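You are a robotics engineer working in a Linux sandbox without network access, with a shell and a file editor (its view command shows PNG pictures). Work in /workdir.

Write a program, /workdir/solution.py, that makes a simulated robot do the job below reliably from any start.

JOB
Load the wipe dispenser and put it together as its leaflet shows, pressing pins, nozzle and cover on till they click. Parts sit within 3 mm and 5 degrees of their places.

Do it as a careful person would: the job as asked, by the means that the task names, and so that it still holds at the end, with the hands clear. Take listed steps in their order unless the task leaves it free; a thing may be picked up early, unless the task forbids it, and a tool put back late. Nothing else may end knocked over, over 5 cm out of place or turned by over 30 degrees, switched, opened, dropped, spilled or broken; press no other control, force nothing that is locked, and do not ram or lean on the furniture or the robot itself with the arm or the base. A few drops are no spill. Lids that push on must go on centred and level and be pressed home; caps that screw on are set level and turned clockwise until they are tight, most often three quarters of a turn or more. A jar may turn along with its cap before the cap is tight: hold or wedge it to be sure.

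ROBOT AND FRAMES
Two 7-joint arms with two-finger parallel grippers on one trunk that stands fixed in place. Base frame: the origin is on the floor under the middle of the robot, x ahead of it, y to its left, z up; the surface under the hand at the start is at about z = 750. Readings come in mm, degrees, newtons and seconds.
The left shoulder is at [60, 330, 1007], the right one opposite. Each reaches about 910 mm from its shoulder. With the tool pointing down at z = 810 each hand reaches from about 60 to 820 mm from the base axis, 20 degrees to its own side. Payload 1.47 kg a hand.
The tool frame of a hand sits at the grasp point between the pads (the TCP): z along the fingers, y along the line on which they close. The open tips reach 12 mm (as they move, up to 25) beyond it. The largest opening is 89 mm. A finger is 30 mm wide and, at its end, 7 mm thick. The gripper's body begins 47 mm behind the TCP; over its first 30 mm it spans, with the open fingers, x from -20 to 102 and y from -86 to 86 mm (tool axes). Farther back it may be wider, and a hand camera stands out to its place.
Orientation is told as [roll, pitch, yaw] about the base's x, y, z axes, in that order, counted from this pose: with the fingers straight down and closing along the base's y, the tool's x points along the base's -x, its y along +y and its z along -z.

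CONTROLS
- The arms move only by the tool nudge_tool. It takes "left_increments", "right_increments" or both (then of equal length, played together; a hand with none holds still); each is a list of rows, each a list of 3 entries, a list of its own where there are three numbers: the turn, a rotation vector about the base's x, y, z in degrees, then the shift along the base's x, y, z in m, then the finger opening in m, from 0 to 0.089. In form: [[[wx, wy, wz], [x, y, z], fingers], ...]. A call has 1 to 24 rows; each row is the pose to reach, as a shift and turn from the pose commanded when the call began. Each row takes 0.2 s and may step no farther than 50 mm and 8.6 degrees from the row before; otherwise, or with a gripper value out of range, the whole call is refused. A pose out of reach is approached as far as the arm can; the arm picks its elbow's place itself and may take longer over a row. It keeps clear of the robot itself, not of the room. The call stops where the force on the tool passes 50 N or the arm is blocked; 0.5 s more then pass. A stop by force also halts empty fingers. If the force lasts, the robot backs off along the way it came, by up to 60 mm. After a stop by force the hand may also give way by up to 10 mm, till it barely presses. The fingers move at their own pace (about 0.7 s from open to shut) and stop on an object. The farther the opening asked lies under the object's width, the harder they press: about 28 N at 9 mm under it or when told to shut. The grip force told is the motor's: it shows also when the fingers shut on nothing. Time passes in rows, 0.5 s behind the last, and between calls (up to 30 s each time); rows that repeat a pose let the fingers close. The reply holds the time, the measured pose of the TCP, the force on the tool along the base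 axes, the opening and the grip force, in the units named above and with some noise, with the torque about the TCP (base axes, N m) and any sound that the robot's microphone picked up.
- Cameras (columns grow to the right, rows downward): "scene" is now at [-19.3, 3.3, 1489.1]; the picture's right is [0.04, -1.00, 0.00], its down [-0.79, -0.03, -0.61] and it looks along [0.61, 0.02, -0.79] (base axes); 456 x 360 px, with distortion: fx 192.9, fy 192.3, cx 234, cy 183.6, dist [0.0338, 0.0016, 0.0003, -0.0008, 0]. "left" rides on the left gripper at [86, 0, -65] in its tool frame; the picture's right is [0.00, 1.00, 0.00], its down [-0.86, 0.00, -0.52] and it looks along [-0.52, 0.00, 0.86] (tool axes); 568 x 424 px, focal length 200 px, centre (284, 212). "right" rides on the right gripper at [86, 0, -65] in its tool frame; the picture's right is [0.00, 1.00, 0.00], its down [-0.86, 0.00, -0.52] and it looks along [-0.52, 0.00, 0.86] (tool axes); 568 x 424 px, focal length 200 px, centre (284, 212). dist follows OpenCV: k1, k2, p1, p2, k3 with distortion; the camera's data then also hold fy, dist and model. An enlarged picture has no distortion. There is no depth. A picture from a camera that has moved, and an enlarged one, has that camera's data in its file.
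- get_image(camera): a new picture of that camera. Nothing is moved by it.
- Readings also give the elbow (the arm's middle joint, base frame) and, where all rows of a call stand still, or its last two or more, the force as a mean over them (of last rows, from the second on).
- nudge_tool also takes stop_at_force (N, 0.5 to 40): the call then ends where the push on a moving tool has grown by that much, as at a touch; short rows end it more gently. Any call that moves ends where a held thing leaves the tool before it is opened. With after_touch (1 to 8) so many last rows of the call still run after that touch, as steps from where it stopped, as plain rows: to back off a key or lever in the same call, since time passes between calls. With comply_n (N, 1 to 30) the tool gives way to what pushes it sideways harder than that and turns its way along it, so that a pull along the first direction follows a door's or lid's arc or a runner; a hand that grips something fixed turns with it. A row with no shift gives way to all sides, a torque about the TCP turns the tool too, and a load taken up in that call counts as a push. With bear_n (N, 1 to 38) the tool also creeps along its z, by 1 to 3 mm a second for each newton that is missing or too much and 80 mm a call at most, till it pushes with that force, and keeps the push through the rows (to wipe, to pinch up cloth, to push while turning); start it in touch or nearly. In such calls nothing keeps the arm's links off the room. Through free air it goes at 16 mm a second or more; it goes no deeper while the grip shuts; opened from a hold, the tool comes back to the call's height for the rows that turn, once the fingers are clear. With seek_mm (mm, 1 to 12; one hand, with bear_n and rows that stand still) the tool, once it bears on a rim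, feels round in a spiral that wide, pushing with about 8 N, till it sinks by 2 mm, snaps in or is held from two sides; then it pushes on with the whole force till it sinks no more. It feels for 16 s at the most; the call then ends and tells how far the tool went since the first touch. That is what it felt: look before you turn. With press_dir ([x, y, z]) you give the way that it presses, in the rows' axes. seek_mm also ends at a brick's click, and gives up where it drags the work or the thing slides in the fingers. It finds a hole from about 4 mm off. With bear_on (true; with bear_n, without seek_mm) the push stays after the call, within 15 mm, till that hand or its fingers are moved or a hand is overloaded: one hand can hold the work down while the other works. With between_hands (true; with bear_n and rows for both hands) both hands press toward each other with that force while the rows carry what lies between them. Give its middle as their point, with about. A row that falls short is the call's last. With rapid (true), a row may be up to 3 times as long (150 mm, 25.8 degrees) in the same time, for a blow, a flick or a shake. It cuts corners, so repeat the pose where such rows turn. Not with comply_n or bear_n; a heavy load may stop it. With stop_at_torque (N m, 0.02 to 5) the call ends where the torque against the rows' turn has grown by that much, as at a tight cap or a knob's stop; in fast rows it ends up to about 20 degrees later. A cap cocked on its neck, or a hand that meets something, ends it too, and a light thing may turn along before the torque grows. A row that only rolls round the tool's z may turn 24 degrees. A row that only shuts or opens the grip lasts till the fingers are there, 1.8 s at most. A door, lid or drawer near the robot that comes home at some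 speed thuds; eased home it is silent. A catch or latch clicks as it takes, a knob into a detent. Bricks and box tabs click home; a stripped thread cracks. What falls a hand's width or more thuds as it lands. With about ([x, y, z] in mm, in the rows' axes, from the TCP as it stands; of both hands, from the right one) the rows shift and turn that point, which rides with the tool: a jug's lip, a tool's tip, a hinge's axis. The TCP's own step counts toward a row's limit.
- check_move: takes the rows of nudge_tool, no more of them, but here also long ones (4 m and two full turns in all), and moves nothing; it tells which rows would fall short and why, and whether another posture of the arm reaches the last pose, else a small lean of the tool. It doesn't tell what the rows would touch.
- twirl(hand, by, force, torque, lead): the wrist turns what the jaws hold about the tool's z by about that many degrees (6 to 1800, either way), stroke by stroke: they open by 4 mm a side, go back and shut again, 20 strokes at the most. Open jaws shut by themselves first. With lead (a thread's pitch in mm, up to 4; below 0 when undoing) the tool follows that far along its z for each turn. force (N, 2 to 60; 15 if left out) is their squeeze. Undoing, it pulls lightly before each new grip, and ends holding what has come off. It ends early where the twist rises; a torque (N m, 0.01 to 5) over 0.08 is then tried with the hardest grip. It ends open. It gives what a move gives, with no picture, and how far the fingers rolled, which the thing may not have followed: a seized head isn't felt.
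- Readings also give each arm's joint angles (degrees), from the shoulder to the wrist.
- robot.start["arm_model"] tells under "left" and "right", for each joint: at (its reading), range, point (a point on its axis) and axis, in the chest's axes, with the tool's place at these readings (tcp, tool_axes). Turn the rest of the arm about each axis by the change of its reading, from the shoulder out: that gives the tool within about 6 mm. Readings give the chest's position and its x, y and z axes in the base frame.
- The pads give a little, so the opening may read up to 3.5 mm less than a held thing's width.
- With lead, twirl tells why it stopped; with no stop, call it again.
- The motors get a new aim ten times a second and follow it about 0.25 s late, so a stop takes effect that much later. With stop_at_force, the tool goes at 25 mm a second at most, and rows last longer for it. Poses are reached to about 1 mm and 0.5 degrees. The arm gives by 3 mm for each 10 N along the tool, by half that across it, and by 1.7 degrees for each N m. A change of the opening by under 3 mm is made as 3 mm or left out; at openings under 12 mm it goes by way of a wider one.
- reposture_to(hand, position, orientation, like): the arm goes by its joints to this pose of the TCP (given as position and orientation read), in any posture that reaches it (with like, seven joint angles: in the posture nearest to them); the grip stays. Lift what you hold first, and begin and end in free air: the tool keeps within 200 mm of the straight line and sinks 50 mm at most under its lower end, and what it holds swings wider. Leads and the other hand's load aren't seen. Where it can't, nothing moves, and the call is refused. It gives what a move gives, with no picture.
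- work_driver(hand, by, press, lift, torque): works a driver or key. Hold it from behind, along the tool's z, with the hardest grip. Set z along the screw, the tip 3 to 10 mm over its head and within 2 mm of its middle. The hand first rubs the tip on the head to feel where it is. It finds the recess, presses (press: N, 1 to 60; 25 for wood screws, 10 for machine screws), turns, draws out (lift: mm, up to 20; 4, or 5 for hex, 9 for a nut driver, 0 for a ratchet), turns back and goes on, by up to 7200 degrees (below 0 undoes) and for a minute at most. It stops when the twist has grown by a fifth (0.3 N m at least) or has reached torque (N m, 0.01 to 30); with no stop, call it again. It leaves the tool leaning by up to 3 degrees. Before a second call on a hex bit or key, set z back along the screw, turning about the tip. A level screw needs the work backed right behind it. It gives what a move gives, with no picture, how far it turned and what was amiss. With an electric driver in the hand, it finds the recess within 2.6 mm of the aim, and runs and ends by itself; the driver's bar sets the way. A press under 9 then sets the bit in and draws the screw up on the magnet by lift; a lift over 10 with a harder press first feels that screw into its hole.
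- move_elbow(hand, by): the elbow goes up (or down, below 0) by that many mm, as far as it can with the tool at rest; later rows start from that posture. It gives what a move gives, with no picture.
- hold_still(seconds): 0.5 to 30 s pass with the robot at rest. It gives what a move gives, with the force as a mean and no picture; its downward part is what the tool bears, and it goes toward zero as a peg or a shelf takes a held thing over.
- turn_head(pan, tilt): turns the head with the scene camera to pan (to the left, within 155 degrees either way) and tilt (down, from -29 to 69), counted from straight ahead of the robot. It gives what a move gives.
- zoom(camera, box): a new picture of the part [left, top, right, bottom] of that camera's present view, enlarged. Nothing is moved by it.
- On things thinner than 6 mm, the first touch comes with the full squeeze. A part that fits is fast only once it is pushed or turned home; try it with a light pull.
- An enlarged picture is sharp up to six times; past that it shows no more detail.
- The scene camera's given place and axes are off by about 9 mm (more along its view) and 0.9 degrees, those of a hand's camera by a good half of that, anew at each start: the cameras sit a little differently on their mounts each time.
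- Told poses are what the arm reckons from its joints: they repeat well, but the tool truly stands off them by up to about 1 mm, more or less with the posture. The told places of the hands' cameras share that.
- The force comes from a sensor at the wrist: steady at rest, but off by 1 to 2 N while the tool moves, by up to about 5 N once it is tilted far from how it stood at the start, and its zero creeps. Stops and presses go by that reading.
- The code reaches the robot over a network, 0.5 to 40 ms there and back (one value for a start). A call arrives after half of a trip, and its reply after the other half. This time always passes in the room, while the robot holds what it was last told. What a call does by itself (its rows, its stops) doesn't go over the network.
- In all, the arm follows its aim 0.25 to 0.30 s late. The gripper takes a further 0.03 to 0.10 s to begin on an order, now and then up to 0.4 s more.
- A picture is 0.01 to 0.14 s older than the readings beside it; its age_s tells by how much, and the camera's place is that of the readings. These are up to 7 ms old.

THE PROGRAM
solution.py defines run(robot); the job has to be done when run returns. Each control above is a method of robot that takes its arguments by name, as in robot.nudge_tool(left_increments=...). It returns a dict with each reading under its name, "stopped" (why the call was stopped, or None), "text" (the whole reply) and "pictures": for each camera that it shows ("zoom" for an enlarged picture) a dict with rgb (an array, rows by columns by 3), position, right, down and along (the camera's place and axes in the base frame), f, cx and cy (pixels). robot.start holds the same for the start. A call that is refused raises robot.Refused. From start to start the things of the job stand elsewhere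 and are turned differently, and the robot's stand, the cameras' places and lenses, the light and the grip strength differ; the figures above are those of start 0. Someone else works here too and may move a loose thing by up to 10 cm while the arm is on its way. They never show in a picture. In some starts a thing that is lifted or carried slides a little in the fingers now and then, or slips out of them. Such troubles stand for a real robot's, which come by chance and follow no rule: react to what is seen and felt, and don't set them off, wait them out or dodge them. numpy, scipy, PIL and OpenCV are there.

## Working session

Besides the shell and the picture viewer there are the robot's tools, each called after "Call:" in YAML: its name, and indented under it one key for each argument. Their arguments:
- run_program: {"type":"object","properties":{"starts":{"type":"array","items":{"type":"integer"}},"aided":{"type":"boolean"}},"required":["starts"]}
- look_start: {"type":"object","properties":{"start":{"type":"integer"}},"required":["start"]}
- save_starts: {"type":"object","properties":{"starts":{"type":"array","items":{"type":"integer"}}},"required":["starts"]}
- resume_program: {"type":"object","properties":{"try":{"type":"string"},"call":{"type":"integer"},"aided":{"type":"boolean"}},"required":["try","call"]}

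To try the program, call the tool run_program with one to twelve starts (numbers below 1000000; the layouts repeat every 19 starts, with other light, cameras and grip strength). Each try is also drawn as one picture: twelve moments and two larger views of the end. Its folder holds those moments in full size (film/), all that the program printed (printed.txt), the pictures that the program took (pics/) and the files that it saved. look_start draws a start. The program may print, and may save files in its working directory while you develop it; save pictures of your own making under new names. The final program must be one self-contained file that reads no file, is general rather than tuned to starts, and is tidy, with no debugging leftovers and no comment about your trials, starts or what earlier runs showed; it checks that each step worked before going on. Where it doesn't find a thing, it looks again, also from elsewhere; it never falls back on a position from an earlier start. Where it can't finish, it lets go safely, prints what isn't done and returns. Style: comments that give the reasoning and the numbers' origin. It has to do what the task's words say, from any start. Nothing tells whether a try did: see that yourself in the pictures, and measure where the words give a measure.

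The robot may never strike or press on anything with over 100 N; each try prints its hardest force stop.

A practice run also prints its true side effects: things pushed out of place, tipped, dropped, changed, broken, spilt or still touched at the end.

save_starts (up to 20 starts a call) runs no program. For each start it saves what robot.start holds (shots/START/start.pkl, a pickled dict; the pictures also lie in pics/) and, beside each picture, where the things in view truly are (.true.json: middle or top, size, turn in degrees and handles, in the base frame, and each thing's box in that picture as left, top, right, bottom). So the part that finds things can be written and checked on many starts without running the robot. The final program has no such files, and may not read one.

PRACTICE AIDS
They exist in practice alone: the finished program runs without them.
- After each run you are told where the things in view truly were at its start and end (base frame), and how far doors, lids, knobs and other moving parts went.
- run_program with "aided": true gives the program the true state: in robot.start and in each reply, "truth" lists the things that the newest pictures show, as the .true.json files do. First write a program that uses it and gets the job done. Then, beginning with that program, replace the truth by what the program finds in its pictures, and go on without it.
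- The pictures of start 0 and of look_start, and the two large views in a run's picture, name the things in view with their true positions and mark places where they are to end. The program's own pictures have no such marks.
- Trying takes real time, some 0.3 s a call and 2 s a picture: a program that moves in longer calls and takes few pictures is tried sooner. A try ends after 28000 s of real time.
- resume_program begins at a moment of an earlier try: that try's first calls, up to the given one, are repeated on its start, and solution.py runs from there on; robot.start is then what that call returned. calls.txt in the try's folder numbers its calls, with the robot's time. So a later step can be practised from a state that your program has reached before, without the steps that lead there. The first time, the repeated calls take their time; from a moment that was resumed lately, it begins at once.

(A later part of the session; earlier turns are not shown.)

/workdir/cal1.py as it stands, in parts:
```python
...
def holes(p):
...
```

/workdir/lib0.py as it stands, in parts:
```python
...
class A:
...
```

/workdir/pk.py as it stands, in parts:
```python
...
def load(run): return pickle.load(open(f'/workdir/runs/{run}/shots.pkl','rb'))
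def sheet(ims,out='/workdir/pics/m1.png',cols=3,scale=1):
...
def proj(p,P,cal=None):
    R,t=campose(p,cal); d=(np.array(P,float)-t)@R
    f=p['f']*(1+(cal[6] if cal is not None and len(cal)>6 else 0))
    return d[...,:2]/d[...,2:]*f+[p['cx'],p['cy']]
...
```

```bash
cd /workdir; sed -n 3,20p runs/009_start0/printed.txt | cut -c1-100
```

```text
diag0 [-0.5  0.2  0.1] [ 0.2 -0.1  0.3] [0.4, -0.4, -0.2] 
   down [-0.4 -0.4 -0.2] [ 0.1 -0.1  0.1] [0.3, -0.1, 0.3] 
diag0 [-0.2  0.5  0.5] [ 0.  -0.2 -0. ] [0.2, -0.3, -0.2] 
   down [-0.2  0.4  0.3] [ 0.  -0.2 -0. ] [0.4, -0.4, -0.2] 
diag0 [ 0.1  0.2 -0.2] [ 0.2 -0.  -0.1] [0.1, -0.7, 0.5] 
diag0 [-0.2  0.4  0.1] [-0.2  0.3 -0.1] [-0.1, -0.5, 0.2] 
diag1 [-0.2  0.2 -0. ] [-0.2  0.2  0. ] [0.1, -0.6, 0.0] 
   down [-0.1 -0.  -0.5] [-0.2  0.3  0. ] [-0.1, -0.3, 0.2] 
diag1 [ 0.2  0.1 -0.2] [ 0.2 -0.  -0.2] [0.4, -0.1, -0.1] 
   down [ 0.  -0.1 -0. ] [ 0.2 -0.  -0.2] [0.1, -0.6, 0.7] 
diag1 [ 0.2 -0.3  0.1] [ 0.1 -0.   0.1] [-0.1, -0.4, 0.1] 
diag1 [-0.1 -0.2  0. ] [ 0.2  0.2 -0. ] [0.2, -0.2, 0.2] 
diag2 [-0.   0.3  0.5] [ 0.2 -0.1  0.1] [0.3, -0.2, 0.1] 
   down [ 0.2  0.3 -0.3] [ 0.2 -0.1  0.1] [0.0, -0.5, 0.0] 
diag2 [-0.3  0.4  0.1] [ 0.1 -0.1  0. ] [0.4, -0.7, 0.4] 
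   down [-0.1  0.4  0.1] [ 0.1 -0.1  0. ] [0.5, -0.3, 0.1] 
diag2 [ 0.1  0.5 -0.2] [ 0.   0.  -0.1] [0.3, -0.6, 0.0] 
diag2 [-0.2  0.2 -0.2] [ 0.  -0.1 -0.1] [0.1, -0.6, 0.1] 
```

```bash
cd /workdir; cat > col.py <<'EOF'
from pk import *
import json,collections
S=collections.defaultdict(list)
for i in range(19):
    s=pickle.load(open(f'shots/{i}/start.pkl','rb'))
    for c in('left','right'):
        p=s['pictures'][c]; im=cv2.GaussianBlur(p['rgb'].astype(np.float32),(0,0),0.6)+4
        F=np.dstack([np.log(im[...,0]/im[...,1]),np.log(im[...,2]/im[...,1]),np.log(im.mean(2))])
        th=json.load(open(f'shots/{i}/pics/000_{c}.true.json'))['things']
        def samp(P):
            uv=proj(p,P).round().astype(int); ok=(uv[:,0]>0)&(uv[:,0]<567)&(uv[:,1]>0)&(uv[:,1]<250)
            return F[uv[ok,1],uv[ok,0]]
        b=[t for t in th if 'board' in t['name']][0]['centre']
        g=np.array([[b[0]+x,b[1]+y,762] for x in range(-150,150,10) for y in range(-390,390,10)]); W=samp(g)
        if len(W)<300: continue
        w=np.median(W,0); S['wood'].append(w); S['wood99'].append(np.percentile(W-w,98,axis=0)); S['wood1'].append(np.percentile(W-w,10,axis=0))
        for t in th:
            n=t['name']; y=np.radians(t['yaw']); u=np.array([np.cos(y),np.sin(y),0]); v=np.array([-u[1],u[0],0]); c0=np.array(t['centre'])
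            if 'board' in n or 'leaf' in n or t['box'][3]>255: continue
            o={'dispenser case':[(75,0,36),(-75,0,36)],'dispenser lid':[(50,0,1),(-50,0,1)],'weight plate':[(48,0,-5),(-48,0,-5)],'wipe refill':[(0,0,8)],'moisture pad':[(0,0,5)],'nozzle':[(9,0,8),(-9,0,8),(0,9,8)],'nozzle cover':[(0,0,5)],'side window':[(0,0,10)]}.get(n)
            if n=='corner pin':
                l,tp,r,bt=t['box']; X=F[max(tp-3,0):bt+3,max(l-3,0):r+3].reshape(-1,3)
                if len(X)>50: S[n].append(np.median(X[np.argsort(-X[:,1])[:15]],0)-w)
            elif o:
                X=samp(np.array([c0+a*u+b_*v+[0,0,z] for a,b_,z in o]))
                if len(X): S[n].append(np.median(X,0)-w)
for k,v in S.items():
    v=np.array(v); print('%15s'%k,len(v),' | '.join('%5.2f %5.2f %5.2f'%tuple(np.percentile(v[:,j],[3,50,97])) for j in range(3)))
EOF
python3 col.py
```

```text
Traceback (most recent call last):
  File "/workdir/col.py", line 19, in <module>
    if 'board' in n or 'leaf' in n or t['box'][3]>255: continue
                                      ~^^^^^^^
KeyError: 'box'
```

```bash
cd /workdir; sed -i "s/t\['box'\]\[3\]>255/'box' not in t or t['box'][3]>255/" col.py; python3 col.py
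```

```text
           wood 38  0.09  0.13  0.17 | -0.21 -0.17 -0.13 |  4.44  4.63  4.76
         wood99 38  0.06  0.11  0.15 |  0.62  0.74  0.91 |  0.59  0.70  0.79
          wood1 38 -0.22 -0.19 -0.16 | -0.14 -0.12 -0.08 | -0.43 -0.35 -0.31
    wipe refill 63 -0.22 -0.20 -0.17 |  0.25  0.29  0.33 |  0.64  0.70  0.77
   weight plate 38 -0.26 -0.20 -0.11 |  0.20  0.31  0.41 | -0.16  0.23  0.76
    side window 42 -0.43 -0.32 -0.27 |  0.18  0.23  0.30 | -0.54 -0.24  0.36
     corner pin 144 -0.21 -0.13 -0.05 |  0.59  0.78  1.12 | -1.43 -0.82 -0.53
         nozzle 31 -1.07 -0.94 -0.30 |  0.09  0.21  0.30 | -0.48 -0.18  0.05
   nozzle cover 31 -0.16 -0.12 -0.04 |  0.57  0.66  0.83 | -0.33  0.10  0.27
   moisture pad 18 -0.87 -0.83 -0.81 |  0.60  0.62  0.64 |  0.01  0.07  0.15
 dispenser case 20 -0.22 -0.15 -0.10 |  0.51  0.64  0.79 | -0.49  0.26  0.63
  dispenser lid 17 -0.13 -0.10 -0.08 |  0.13  0.16  0.20 |  0.36  0.46  0.53
```

```bash
cd /workdir/src; cat > a_base.py <<'EOF'
"""Loads and assembles the wipe dispenser in the order of its leaflet:
pad, two refills, weight plate, two windows, lid, four pins, nozzle, cover.

Every part goes through the same cycle: find it by colour, fit its model to the
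edges in enlarged pictures, plan a grasp that is free at both ends, measure how
it lies in the hand, set it in by touch, and look whether it sits.
Units are mm, degrees and N; poses are 4x4 matrices in the base frame.
"""
import itertools
from functools import cached_property, lru_cache

import cv2
import numpy as np
from scipy.spatial import ConvexHull
from scipy.spatial.transform import Rotation


class Retry(Exception):
    """A step went wrong in a way that a fresh look and a new try may mend."""


# ---------------------------------------------------------------- poses

UP = np.array([0.0, 0.0, 1.0])


def pose(at=(0, 0, 0), roll=0, pitch=0, yaw=0):
    out = np.eye(4)
    out[:3, :3] = Rotation.from_euler('xyz', [roll, pitch, yaw], degrees=True).as_matrix()
    out[:3, 3] = at
    return out


def apply(T, points):
    return np.asarray(points, float) @ T[:3, :3].T + T[:3, 3]


def inverse(T):
    out = np.eye(4)
    out[:3, :3] = T[:3, :3].T
    out[:3, 3] = -T[:3, 3] @ T[:3, :3]
    return out


def moved(T, shift=(0, 0, 0), turn=(0, 0, 0)):
    """T shifted along, and turned in place about, the base's axes (turn: rotation vector)."""
    out = T.copy()
    out[:3, :3] = Rotation.from_rotvec(np.radians(turn)).as_matrix() @ T[:3, :3]
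    out[:3, 3] += shift
    return out


def offset(A, B):
    """The shift and turn for which moved(A, shift, turn) is B."""
    turn = Rotation.from_matrix(B[:3, :3] @ A[:3, :3].T).as_rotvec(degrees=True)
    return B[:3, 3] - A[:3, 3], turn


def raised(T, height):
    return moved(T, height * UP)


def norm(v):
    return float(np.linalg.norm(v))


def angle(u, v):
    return float(np.degrees(np.arccos(np.clip(np.dot(u, v) / norm(u) / norm(v), -1, 1))))


def heading(v):
    return float(np.degrees(np.arctan2(v[1], v[0])))


DOWN = pose(pitch=180)  # the tool's axes at the told orientation [0, 0, 0]


EOF
cat > b_shapes.py <<'EOF'
# ---------------------------------------------------------------- shapes

def outline(length, width, radius=0.0, at=(0, 0), z=0.0):
    """Corners of a level rounded rectangle, counter-clockwise; a circle at the largest radius."""
    points = []
    for k, (sx, sy) in enumerate(((1, 1), (-1, 1), (-1, -1), (1, -1))):
        for a in np.radians(90 * k + np.linspace(0, 90, 11 if radius else 1)):
            points.append((at[0] + sx * (length / 2 - radius) + radius * np.cos(a),
                           at[1] + sy * (width / 2 - radius) + radius * np.sin(a), z))
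    points = np.array(points)
    return points[np.linalg.norm(points - np.roll(points, 1, 0), axis=1) > 1e-6]


def circle(diameter, z, at=(0, 0)):
    return outline(diameter, diameter, diameter / 2, at, z)


def along_edge(a, b, spacing):
    """Evenly spread samples of the edge a-b: points, directions and the length of each."""
    length = norm(b - a)
    n = int(np.ceil(length / spacing))
    return (a + np.outer((np.arange(n) + 0.5) / n, b - a),
            np.tile((b - a) / length, (n, 1)), np.full(n, length / n))


class Block:
    """An upright prism with rounded corners; foot and top are chamfers as (inward, upward)."""

    def __init__(self, length, width, low, high, radius=0.0, at=(0, 0), foot=(0, 0), top=(0, 0)):
        self.centre = np.array([at[0], at[1], (low + high) / 2])
        self.half = np.array([length, width, high - low]) / 2
        self.radius = radius
        self.levels = {(foot[0], low), (0, low + foot[1]), (0, high - top[1]), (top[0], high)}

    @cached_property
    def hull(self):
        return ConvexHull(np.vstack([
            outline(*(2 * self.half[:2] - 2 * inset), max(self.radius - inset, 0), self.centre, z)
            for inset, z in sorted(self.levels)]))

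    @cached_property
    def planes(self):
        return np.unique(self.hull.equations.round(6), axis=0)

    def edges(self, spacing):
        """Samples of all edges, each with the normals of the two faces that meet there."""
        hull = self.hull
        for i, (corners, others) in enumerate(zip(hull.simplices, hull.neighbors)):
            for k, j in enumerate(others):
                n0, n1 = hull.equations[i, :3], hull.equations[j, :3]
                if i < j and n0 @ n1 < 0.9999:
                    p, t, w = along_edge(*hull.points[np.delete(corners, k)], spacing)
                    yield p, t, w, np.tile(n0, (len(p), 1)), np.tile(n1, (len(p), 1))

    def distance(self, points):
        """Signed distance of points from the block, leaving the chamfers aside."""
        q = np.abs(points - self.centre) - self.half
        a, b = q[..., 0] + self.radius, q[..., 1] + self.radius
        side = (np.hypot(np.maximum(a, 0), np.maximum(b, 0))
                + np.minimum(np.maximum(a, b), 0) - self.radius)
        return (np.hypot(np.maximum(side, 0), np.maximum(q[..., 2], 0))
                + np.minimum(np.maximum(side, q[..., 2]), 0))

    def crossing(self, eye, points, grow):
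        """Where the rays from eye (0) through points (1) enter the block; inf if they miss."""
        normals, d = self.planes[:, :3], self.planes[:, 3] - grow
        rate = (points - eye) @ normals.T
        rate[np.abs(rate) < 1e-9] = 1e-9
        t = -(normals @ eye + d) / rate
        enter = np.where(rate < 0, t, 0).max(1)
        return np.where(enter < np.where(rate > 0, t, np.inf).min(1), enter, np.inf)

    def skin(self, spacing):
        """Points all over the faces of the block's box."""
        axes = [np.linspace(-h, h, int(np.ceil(2 * h / spacing)) + 1) for h in self.half]
        grid = np.stack(np.meshgrid(*axes), -1).reshape(-1, 3)
        return self.centre + grid[(np.abs(grid) > self.half - 1e-6).any(1)]


def disc(diameter, low, high, **chamfers):
    return Block(diameter, diameter, low, high, diameter / 2, **chamfers)


class Shape:
    """A rigid thing made of blocks, with its origin under its middle and x along its length.

    tint: its colour as (log R/G, log B/G).  rims: outlines on upward faces that show as
    edges, such as holes.  pattern: what it looks like from above (see Survey)."""

    def __init__(self, name, blocks, tint=None, rims=(), round_=False, outlined=True):
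        self.name, self.blocks, self.tint, self.rims = name, blocks, tint, rims
        self.round, self.outlined = round_, outlined
        low = np.min([b.centre - b.half for b in blocks], 0)
        high = np.max([b.centre + b.half for b in blocks], 0)
        self.middle, self.size = (low + high) / 2, high - low
        self.span = norm(self.size) / 2

    @cached_property
    def samples(self):
        """Points, directions, lengths and face normals of the edges, and which are rims."""
        spacing = self.span / 30
        rows = [e for b in self.blocks for e in b.edges(spacing)] if self.outlined else []
        count = sum(len(e[0]) for e in rows)
        for rim in self.rims:
            for a, b in zip(rim, np.roll(rim, -1, 0)):
                p, t, w = along_edge(a, b, spacing)
                rows.append((p, t, w, np.tile(UP, (len(p), 1)), np.tile(-UP, (len(p), 1))))
        columns = [np.concatenate(c) for c in zip(*rows)]
        return (*columns, np.arange(len(columns[0])) >= count)

    @cached_property
    def corners(self):
        return np.vstack([b.hull.points for b in self.blocks])

    def distance(self, T, points):
        local = apply(inverse(T), points)
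        return np.min([b.distance(local) for b in self.blocks], 0)

    def crossing(self, T, eye, points, grow):
        back = inverse(T)
        eye, points = apply(back, eye), apply(back, points)
        return np.min([b.crossing(eye, points, grow) for b in self.blocks], 0)


# The kit. Sizes and tints were measured in enlarged pictures of a calibrated hand camera.
SIGNS = ((1, 1), (1, -1), (-1, 1), (-1, -1))
HOLES = [(75 * sx, 29 * sy) for sx, sy in SIGNS]
CASE_FLOOR, CASE_TOP, LID_TOP, COLLAR_TOP = 12, 72, 78, 88  # over the case's underside
GROOVE = 36.5  # from the case's middle to that of a window's groove


def wall_rim(side):
    """The top face of one half of the case: an end wall and two stubs with their grooves."""
    outer = outline(168, 84, 10, z=CASE_TOP)
    outer = outer[outer[:, 0] > 0]
    stub = [(24, 42), (24, 38.8), (28, 38.8), (28, 34.2), (24, 34.2), (24, 31), (66, 31)]
    inner = [(x, y, CASE_TOP) for x, y in stub + [(x, -y) for x, y in stub[::-1]]]
    return np.vstack([outer[np.argsort(np.arctan2(outer[:, 1], outer[:, 0]))], inner]) * (side, 1, 1)


CASE = Shape('case', [Block(168, 84, 0, CASE_FLOOR, 10)]
             + [Block(18, 84, 0, CASE_TOP, 8.9, (75 * s, 0)) for s in (1, -1)]
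             + [Block(51, 11, 0, CASE_TOP, 0, (49.5 * sx, 36.5 * sy)) for sx, sy in SIGNS],
             (-0.02, 0.47), [wall_rim(1), wall_rim(-1)] + [circle(7.6, CASE_TOP, h) for h in HOLES],
             outlined=False)
PAD = Shape('moisture pad', [Block(127, 57, 0, 10, 1.5, foot=(1, 1), top=(1, 1))], (-0.70, 0.45))
REFILL = Shape('wipe refill', [Block(124, 56, 0, 16)], (-0.06, 0.10))
PLATE = Shape('weight plate', [Block(124, 56, 0, 2, 6), Block(68, 24, 2, 14, 12)], (-0.07, 0.14),
              [outline(68, 24, 12, z=14), outline(58, 14, 7, z=14)])
WINDOW = Shape('side window', [Block(55, 4, 0, 59, 0.7, foot=(0.6, 0.6), top=(0.6, 0.6))],
               (-0.19, 0.06))
LID = Shape('lid', [Block(168, 84, 6, 12, 10), disc(48, 12, 22, top=(1, 1))]
            + [Block(8, 61, 0, 6, 0, (61.5 * s, 0), foot=(2.5, 3)) for s in (1, -1)],
            (0.03, -0.01), [circle(8.4, 12, h) for h in HOLES])
# A pin stands on its tip: 16 mm of shank under 11 mm of head.
PIN = Shape('corner pin', [disc(7.2, 0, 16, foot=(1.2, 1.8)), disc(16, 16, 27, top=(1.3, 2))],
            (0.0, 0.65), round_=True)
NOZZLE = Shape('nozzle', [disc(31, 0, 8, foot=(1.5, 1.5)), disc(38, 8, 17, top=(1, 1))],
               (-0.81, 0.04), [circle(6, 17)], round_=True)
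COVER = Shape('nozzle cover', [disc(48, 0, 14, top=(2, 2)), disc(18, 14, 26, top=(2, 2))],
              (0.01, 0.49), round_=True)

# Fixtures of the parts board, in its frame: origin in the middle of its top, x as the case's.
BOARD_THICKNESS = 12
BOARD = Shape('board', [Block(800, 320, -BOARD_THICKNESS, 0)])
CASE_ON_BOARD = pose((0, 45, 0))
RACK = Shape('pin rack', [Block(160, 26, 0, 17)], (0.25, -0.3),
             [circle(8, 17, (x, 0)) for x in (-67.5, -22.5, 22.5, 67.5)], outlined=False)
RACK_ON_BOARD = pose((225, -5, 0))
WINDOWS_ON_BOARD = [pose((x, 0, 0), yaw=90) for x in (-326, -366)]
STANDS = Shape('stands', [Block(72, 40, 0, 12, 0, (-346, 0)), Block(100, 46, 0, 8, 0, (-215, 105))])
# The leaflet leans back by 20 degrees from a line 10 mm behind the board.
LEAFLET = Shape('leaflet', [Block(420, 100, 0, 285, 0, (0, 50))])
LEAFLET_ON_BOARD = pose((-40, 168, -BOARD_THICKNESS), roll=-20)


def tip_reach(opening):
    """How far the fingertips lie beyond the TCP: they swing on 55 mm links (felt on the board)."""
    return np.sqrt(55 ** 2 - (opening / 2 - 9) ** 2) - 29.7


@lru_cache(maxsize=None)
def fingers(opening):
    """The moving parts of the gripper in the tool frame, as the other hand's camera shows them."""
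    tip, y = tip_reach(opening), opening / 2
    blocks = []
    for s in (1, -1):
        for length, inner, outer, low, high in ((30, 0, 7, -40, 0), (16, 7, 14, -45, -8),
                                                (29, 3, 19, -58, -40), (14, 14, 32, -70, -50),
                                                (14, 30, 52 - max(y - 30, 0) * 0.7, -86, -62)):
            blocks.append(Block(length, outer - inner, tip + low, tip + high, 0,
                                (0, s * (y + (inner + outer) / 2))))
    return Shape('fingers', blocks)


# Palm, its upper part, the box on its back, camera, camera stalk, flange and wrist.
PALM = Shape('palm', [Block(48, 104, -85, -47, 0, (4, 0)), Block(68, 104, -155, -85, 0, (1, 0)),
                      Block(26, 30, -122, -78, 0, (-44, 0)), Block(35, 26, -102, -65, 0, (90, 0)),
                      Block(45, 12, -130, -88, 0, (55, 0)), Block(80, 80, -290, -155)])


@lru_cache(maxsize=None)
def finger_points(opening):
    blocks = fingers(opening).blocks
    points = np.vstack([b.skin(5 if i % 5 < 2 else 10) for i, b in enumerate(blocks)])
    # The pads' corners are rounded by 3 mm.
    corner = (np.abs(points[:, 0]) > 14.9) & (points[:, 2] > tip_reach(opening) - 0.1)
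    points[corner] -= 0.9 * np.column_stack(
        [np.sign(points[corner, 0]), np.zeros(corner.sum()), np.ones(corner.sum())])
    return points


PALM_POINTS = np.vstack([b.skin(16) for b in PALM.blocks])


EOF
cat > c_vision.py <<'EOF'
# ---------------------------------------------------------------- pictures and model fits

PICTURE = np.array([568, 424])
CAMERA_IN_TOOL = pose((86, 0, -65), pitch=-31.2) @ pose(yaw=90)  # axes: right, down, along
SHADE = 0.35  # weight of brightness beside tint: shadows change the former, hardly the latter


def colours(rgb):
    """Per pixel (log R/G, log B/G, weighted log brightness); +4 calms the grain in the dark."""
    x = rgb.astype(np.float32) + 4
    return np.dstack([np.log(x[..., 0] / x[..., 1]), np.log(x[..., 2] / x[..., 1]),
                      SHADE * np.log(x.mean(2))])


def pick_pixels(image, uv):
    """Interpolated values at picture coordinates, which count from the picture's corner."""
    uv = (uv - 0.5).astype(np.float32)
    return cv2.remap(image, uv[..., 0], uv[..., 1], cv2.INTER_LINEAR,
                     borderMode=cv2.BORDER_REPLICATE)


class Shot:
    """One picture with its camera; `screens` are the (shape, pose) pairs that may hide things."""

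    def __init__(self, picture, arm=None, screens=()):
        self.rgb = cv2.GaussianBlur(picture['rgb'].astype(np.float32), (0, 0), 0.7)
        self.f, self.centre = picture['f'], np.array([picture['cx'], picture['cy']])
        self.told = np.eye(4)
        self.told[:3, :3] = Rotation.from_matrix(
            np.transpose([picture['right'], picture['down'], picture['along']])).as_matrix()
        self.told[:3, 3] = picture['position']
        self.arm, self.screens = arm, list(screens)

    @property
    def camera(self):
        return self.told @ self.arm.mount_error if self.arm else self.told

    @cached_property
    def colours(self):
        return colours(self.rgb)

    def project(self, points):
        local = apply(inverse(self.camera), points)
        depth = np.maximum(local[..., 2], 1.0)
        return self.centre + self.f * local[..., :2] / depth[..., None], depth

    def inside(self, uv, border=4):
        return ((uv > border) & (uv < np.array(self.rgb.shape[1::-1]) - border)).all(-1)

    def hidden(self, points, others=(), grow=1.0):
        out = np.zeros(len(points), bool)
        for shape, T in [*self.screens, *others]:
            out |= shape.crossing(T, self.camera[:3, 3], points, grow) < 1
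        return out


class Edges:
    """The edges that a shape at a pose should show in a shot: its outline and its rims."""

    def __init__(self, shot, shape, T, others=()):
        self.shot, self.shape = shot, shape
        p, t, length, n0, n1, rim = shape.samples
        eye = shot.camera[:3, 3]
        sight = apply(inverse(T), eye) - p
        f0, f1 = (n0 * sight).sum(1), (n1 * sight).sum(1)
        keep = np.flatnonzero(np.where(rim, f0 > 0.2 * np.linalg.norm(sight, axis=1), f0 * f1 < 0))
        keep = keep[shot.inside(shot.project(apply(T, p[keep]))[0])]
        world = apply(T, p[keep])
        own = shape.crossing(T, eye, world, -0.1)
        keep = keep[np.where(rim[keep], own > 1, np.isinf(own)) & ~shot.hidden(world, others)]
        self.local, self.rim, self.length = p[keep], rim[keep], length[keep]
        self.world = apply(T, self.local)
        self.uv, depth = shot.project(self.world)
        self.scale = shot.f / depth  # pixels per mm
        way = shot.project(apply(T, self.local + 0.5 * t[keep]))[0] - self.uv
        self.length = self.length * np.linalg.norm(way, axis=1) / (0.5 * self.scale)
        normal = way[:, ::-1] * (1, -1) / (np.linalg.norm(way, axis=1, keepdims=True) + 1e-9)
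        outward = np.abs(f1[keep, None]) * n0[keep] + np.abs(f0[keep, None]) * n1[keep]
        outward /= np.linalg.norm(outward, axis=1, keepdims=True) + 1e-9
        out = shot.project(apply(T, self.local + 0.5 * outward))[0] - self.uv
        self.normal = normal * np.where((normal * out).sum(1) < 0, -1, 1)[:, None]

    def strength(self, inner, outer):
        """How much a step from colour inner to outer looks like one of these edges.

        An outline has the part's tint on its inner side; a rim is any step in brightness."""
        rim = self.rim.reshape((-1,) + (1,) * (inner.ndim - 2))
        off_in, off_out = (np.linalg.norm(c[..., :2] - self.shape.tint, axis=-1) for c in (inner, outer))
        slack = 0.12 + 0.4 * norm(self.shape.tint)
        gate = np.clip(2 - off_in / slack, 0.1, 1) * np.clip(1 + (off_out - off_in) / 0.08, 0.1, 1)
        step = np.linalg.norm(outer - inner, axis=-1)
        return np.where(rim, step, step * gate)

    def search(self, reach):
        """For each sample the way (pixels along its normal) to the edge, and that edge's strength."""
        wide = np.maximum(reach * self.scale, 2.0)
        steps = np.arange(-int(wide.max()) - 4, int(wide.max()) + 5, dtype=float)
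        uv = self.uv[:, None] + steps[:, None] * self.normal[:, None]
        aside = 1.2 * self.normal[:, None, ::-1] * (1, -1)
        rgb = sum(pick_pixels(self.shot.rgb, uv + k * aside) for k in (-1, 0, 1)) / 3
        c = colours(rgb)
        strength = self.strength(c[:, :-4], c[:, 4:])
        place = steps[2:-2]
        best = np.argmax(np.sqrt(strength) * np.exp(-0.5 * (place / wide[:, None]) ** 2)
                         * (np.abs(place) <= wide[:, None]), 1)
        # Logarithms draw a blurred edge toward its dark side, so its exact place is
        # taken from the plain colour step, by a parabola through the steepest slope.
        rows = np.arange(len(best))
        way = rgb[rows, best + 4] - rgb[rows, best]
        slope = np.einsum('ijk,ik->ij', rgb[:, 3:-1] - rgb[:, 1:-3], way)
        near = np.clip(best[:, None] + np.arange(-1, 2), 1, len(place) - 2)
        peak = near[rows, np.argmax(slope[rows[:, None], near], 1)]
        a, b, d = (slope[rows, peak + k] for k in (-1, 0, 1))
        fine = np.clip(0.5 * (a - d) / np.minimum(a - 2 * b + d, -1e-6), -1, 1)
        return place[peak] + fine, strength[rows, best]

    def sensitivity(self, origin):
        """Pixels along the normals per mm of shift and per degree of turn about origin."""
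        R = self.shot.camera[:3, :3]
        ray = (self.uv - self.shot.centre) / self.shot.f
        push = (np.column_stack([self.normal, -(self.normal * ray).sum(1)]) @ R.T) * self.scale[:, None]
        return np.hstack([push, np.radians(np.cross(self.world - origin, push))])

    def best_shift(self, reach):
        """The shift across the view, up to reach, that lays the most samples on edges."""
        scale = float(np.median(self.scale))
        stride = max(scale * reach / 14, 1.0)
        soft = cv2.GaussianBlur(self.shot.colours, (0, 0), 0.7 * stride)
        line = np.arange(-reach * scale, reach * scale + 1, stride)
        grid = np.stack(np.meshgrid(line, line), -1).reshape(-1, 2)
        uv, step = self.uv[:, None] + grid, (1 + stride) * self.normal[:, None]
        strength = self.strength(pick_pixels(soft, uv - step), pick_pixels(soft, uv + step))
        best = grid[np.argmax(self.length @ np.sqrt(np.minimum(strength, 0.4)))]
        return self.shot.camera[:3, :2] @ best / scale


EDGE_MIN = 0.035  # colour steps under this are grain or the pattern of the wood
FREE = (30, 30, 30, 30, 30, 30)  # how far a pose may be off: mm along, degrees about x, y, z


def weigh(edges, gap, strength, reach):
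    """Weights that mute faint edges and those much farther off than the search expects."""
    tolerance = np.maximum(0.35 * reach * edges.scale, 0.7)
    return (edges.length * np.clip(strength / EDGE_MIN - 0.7, 0, 1)
            / (1 + (gap / tolerance) ** 2) ** 2 / tolerance ** 2)


def fit(shape, T, shots, slack=FREE, others=(), reach=3.0, shift=0.0, axes=np.eye(3)):
    """Moves the pose T till the shape's edges lie on those in the shots.

    slack tells, along and about `axes`, how far T may be off; reach is the first search
    width at the edges, after a coarse shift of up to `shift`. Returns the pose and the
    share of the visible edges that then lie on a real one."""
    first = T
    frame = np.kron(np.eye(2), axes)
    prior = frame @ np.diag(0.3 / np.square(np.array(slack, float))) @ frame.T
    if shift:
        edges = Edges(shots[0], shape, T, others)
        if len(edges.uv) < 8:
            return T, 0.0
        way = edges.best_shift(shift)
        sight = apply(T, shape.middle) - shots[0].camera[:3, 3]
        if slack[2] < 3 and axes[2, 2] > 0.99:  # a thing of known height slides along the view
            way -= sight * way[2] / sight[2]
        first = T = moved(T, way)
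    for width in np.geomspace(reach, 0.6, 8):
        origin = apply(T, shape.middle)
        gone = np.r_[origin - apply(first, shape.middle), offset(first, T)[1]]
        H, g = prior.copy(), -prior @ gone
        if shape.round:  # its spin can't be seen
            H[3:, 3:] += 10 * np.outer(T[:3, 2], T[:3, 2])
        for shot in shots:
            edges = Edges(shot, shape, T, others)
            if len(edges.uv) >= 8:
                gap, strength = edges.search(width)
                J, w = edges.sensitivity(origin), weigh(edges, gap, strength, width)
                H += J.T @ (w[:, None] * J)
                g += J.T @ (w * gap)
        step = np.linalg.solve(H, g)
        T = moved(T, turn=step[3:])
        T[:3, 3] += origin + step[:3] - apply(T, shape.middle)
    return T, min(support(shape, T, shot, others) for shot in shots)


def support(shape, T, shot, others=()):
    """The share of the shape's visible edges that the shot shows within 0.4 mm (or 1 pixel)."""
    edges = Edges(shot, shape, T, others)
    if edges.length.sum() < 1.2 * shape.span:  # too little of it is in sight to tell
        return 0.0
    gap, strength = edges.search(0.8)
    good = (np.abs(gap) < np.maximum(0.4 * edges.scale, 1.0)) & (strength > EDGE_MIN)
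    return float(edges.length[good].sum() / edges.length.sum())


def calibrate(arm, views):
    """Finds how the camera sits on its mount from (shot, pose of the case fitted in it) pairs.

    With the right mount all views agree on one upright pose of the case. Returns that pose
    and the remaining scatter in mm."""
    marks = []
    for shot, T in views:
        edges = Edges(shot, CASE, T)
        gap, strength = edges.search(0.6)
        marks.append((shot, edges, edges.uv + gap[:, None] * edges.normal,
                      np.sqrt(weigh(edges, gap, strength, 0.6))))
    start = arm.mount_error
    mean = np.mean([T[:3, 3] for _, T in views], 0)
    yaw = heading(views[0][1][:3, 0])

    def misses(x):
        arm.mount_error = start @ moved(np.eye(4), x[:3], x[3:6])
        case = pose(mean + x[6:9], yaw=yaw + x[9])
        return np.concatenate([w * ((shot.project(apply(case, e.local))[0] - uv) * e.normal).sum(1)
                               for shot, e, uv, w in marks] + [x[:3] / 5, x[3:6] * 2])

    x = np.zeros(10)
    for _ in range(4):
        r = misses(x)
        J = np.transpose([(misses(x + 1e-3 * d) - r) / 1e-3 for d in np.eye(10)])
        x -= np.linalg.lstsq(J, r, rcond=None)[0]
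    r = misses(x)
    scatter = np.sqrt(r @ r / sum((w * e.scale) @ (w * e.scale) for _, e, _, w in marks))
    return pose(mean + x[6:9], yaw=yaw + x[9]), float(scatter)


EOF
cd ..; cat > t1.py <<'EOF'
import time
exec(''.join(open(f'src/{n}.py').read() for n in('a_base','b_shapes','c_vision')))
from pk import load,sheet
class FA: mount_error=np.eye(4)
def draw(shot,items,others=()):
    im=(255*(np.clip(shot.rgb,0,255)/255)**0.75).astype(np.uint8).copy()
    for sh,T in items:
        e=Edges(shot,sh,T,others)
        if len(e.uv)==0: continue
        gap,st=e.search(0.8); good=(np.abs(gap)<np.maximum(0.4*e.scale,1))&(st>EDGE_MIN)
        for (u,v),g in zip(e.uv,good): cv2.circle(im,(int(u*16-8),int(v*16-8)),14,(0,255,0) if g else (255,0,0),-1,cv2.LINE_AA,4)
    return im
def mk(p,arm):
    h=p['hand']; st=p['state']; tool=pose(st[h+'_position'],*st[h+'_orientation'])@DOWN
    s=Shot(p,arm,[(fingers(round(st[h+'_grip_width'])),tool)]); s.tool=tool; return s
def fmt(T): return '%s %s'%(T[:3,3].round(2),Rotation.from_matrix(T[:3,:3]).as_euler('xyz',degrees=True).round(2))
if __name__=='__main__':
    arms={}
    for run,tag,h in(('006_start0','case','right'),('007_start0','caseL','left')):
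        arm=arms[h]=FA(); views=[]
        for p in load(run):
            if p['tag']!=tag: continue
            s=mk(p,arm); t=time.time()
            T,q=fit(CASE,pose((600,10,762),yaw=-90),[s],(30,30,30,1,1,5),shift=20,reach=4); print(fmt(T),round(q,2),round(time.time()-t,2)); views.append((s,T))
        T,sc=calibrate(arm,views); print('CAL',fmt(T),sc,fmt(arm.mount_error))
    P=load('007_start0'); ims=[]
    init={'pad':(PAD,pose((661,224,770),yaw=-89)),'refill':(REFILL,pose((460,249,762),yaw=92)),'plate':(PLATE,pose((448,61,762),yaw=-79)),'win':(WINDOW,pose((555,336,762))),'lid':(LID,pose((665,-280,762),yaw=127)),'nozzle':(NOZZLE,pose((398,-121,762))),'cover':(COVER,pose((488,-286,762))),'pin':(PIN,pose((490,-207,770),pitch=90,yaw=-105)@pose((0,0,-13.5))),'rack':(RACK,pose((550,-215,762),yaw=-90))}
    for p in P:
        k=p['tag'].split('_')[0]
        if k in init and not p['tag'].endswith('under'):
            s=mk(p,arms[p['hand']]); sh,T=init[k]; t=time.time(); T,q=fit(sh,T,[s],shift=5)
            print(p['tag'],fmt(T),round(q,2),round(time.time()-t,2)); ims.append(draw(s,[(sh,T)]))
    sheet(ims,cols=4,scale=0.75)
EOF
python3 t1.py
```

```text
[604.26  18.05 762.22] [-1.400e-01 -2.000e-02 -8.982e+01] 0.99 0.1
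[607.71  14.01 761.53] [-7.000e-02  1.100e-01 -8.983e+01] 0.95 0.07
[607.41   8.38 761.56] [ 6.000e-02  1.400e-01 -8.984e+01] 1.0 0.07
[602.78   3.83 761.2 ] [ 6.000e-02  3.000e-02 -8.985e+01] 0.93 0.08
[596.77   3.23 761.5 ] [  0.13  -0.15 -89.88] 0.99 0.08
[607.41   7.63 764.19] [ 8.00e-02  4.00e-02 -8.98e+01] 0.96 0.07
[605.47  17.11 763.19] [-1.400e-01 -3.000e-02 -8.984e+01] 0.98 0.07
[592.54  14.33 762.07] [ 6.000e-02 -3.100e-01 -8.987e+01] 0.99 0.08
CAL [599.86  11.23 762.88] [  0.     0.   -90.03] 0.16543610677482692 [-7.05 -3.09 -2.31] [-0.13 -0.12  0.16]
[601.52   8.86 762.99] [ 1.500e-01 -7.000e-02 -9.021e+01] 0.99 0.07
[602.47   9.76 763.03] [  0.32  -0.14 -90.23] 0.99 0.07
[602.05  10.5  762.88] [  0.15  -0.17 -90.21] 1.0 0.07
[601.48  11.17 762.9 ] [ 1.700e-01 -7.000e-02 -9.019e+01] 0.9 0.07
[600.28  11.57 762.92] [-7.000e-02 -0.000e+00 -9.021e+01] 0.98 0.07
[602.3   10.82 763.66] [ 1.700e-01  3.000e-02 -9.022e+01] 1.0 0.07
[601.85   8.97 763.36] [ 8.000e-02  3.000e-02 -9.017e+01] 0.97 0.07
CAL [600.78  10.16 763.13] [  0.     0.   -90.14] 0.16387725821639773 [ 0.34 -0.   -0.36] [ 0.09  0.21 -0.02]
pad_top [660.99 225.6  769.82] [ -0.14   0.39 -90.14] 1.0 0.05
pad_side [662.14 225.46 770.82] [ -0.38   0.28 -89.62] 0.99 0.04
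refill_top [461.85 248.72 760.76] [ 6.000e-02 -3.500e-01  9.044e+01] 0.99 0.03
refill_side [465.03 248.3  761.91] [ 1.2 -0.3 91. ] 0.98 0.03
plate_top [447.88  62.26 763.02] [ -0.13   0.11 -80.58] 0.92 0.07
plate_side [446.57  61.82 763.36] [ -0.4    0.2  -80.47] 0.75 0.06
win_top [545.69 338.56 753.05] [ 1.26 13.58  0.19] 0.97 0.04
win_side [558.33 335.35 762.69] [-1.34  0.11 -0.07] 0.9 0.04
win_face [555.51 335.72 763.5 ] [-0.5   0.14  0.21] 0.74 0.04
lid_top [ 665.59 -277.8   763.2 ] [-5.0000e-02 -7.0000e-02  1.2742e+02] 1.0 0.07
lid_held [ 666.3  -277.3   762.91] [ 1.0000e-02 -3.0000e-02  1.2742e+02] 1.0 0.04
nozzle_top [ 398.26 -119.83  762.66] [-0.43  0.05  0.05] 1.0 0.06
nozzle_held [ 400.85 -125.77  757.76] [-4.91 -0.01 -0.  ] 0.43 0.04
cover_top [ 488.63 -284.16  763.06] [ 0.11  0.34 -0.01] 1.0 0.05
cover_held [ 489.22 -284.01  762.64] [0.14 0.01 0.03] 0.95 0.04
pin_top [ 497.93 -193.26  769.  ] [   0.21   89.59 -104.14] 0.46 0.06
rack_top [ 550.2  -215.61  762.88] [-5.700e-01  8.000e-02 -8.996e+01] 1.0 0.03
```

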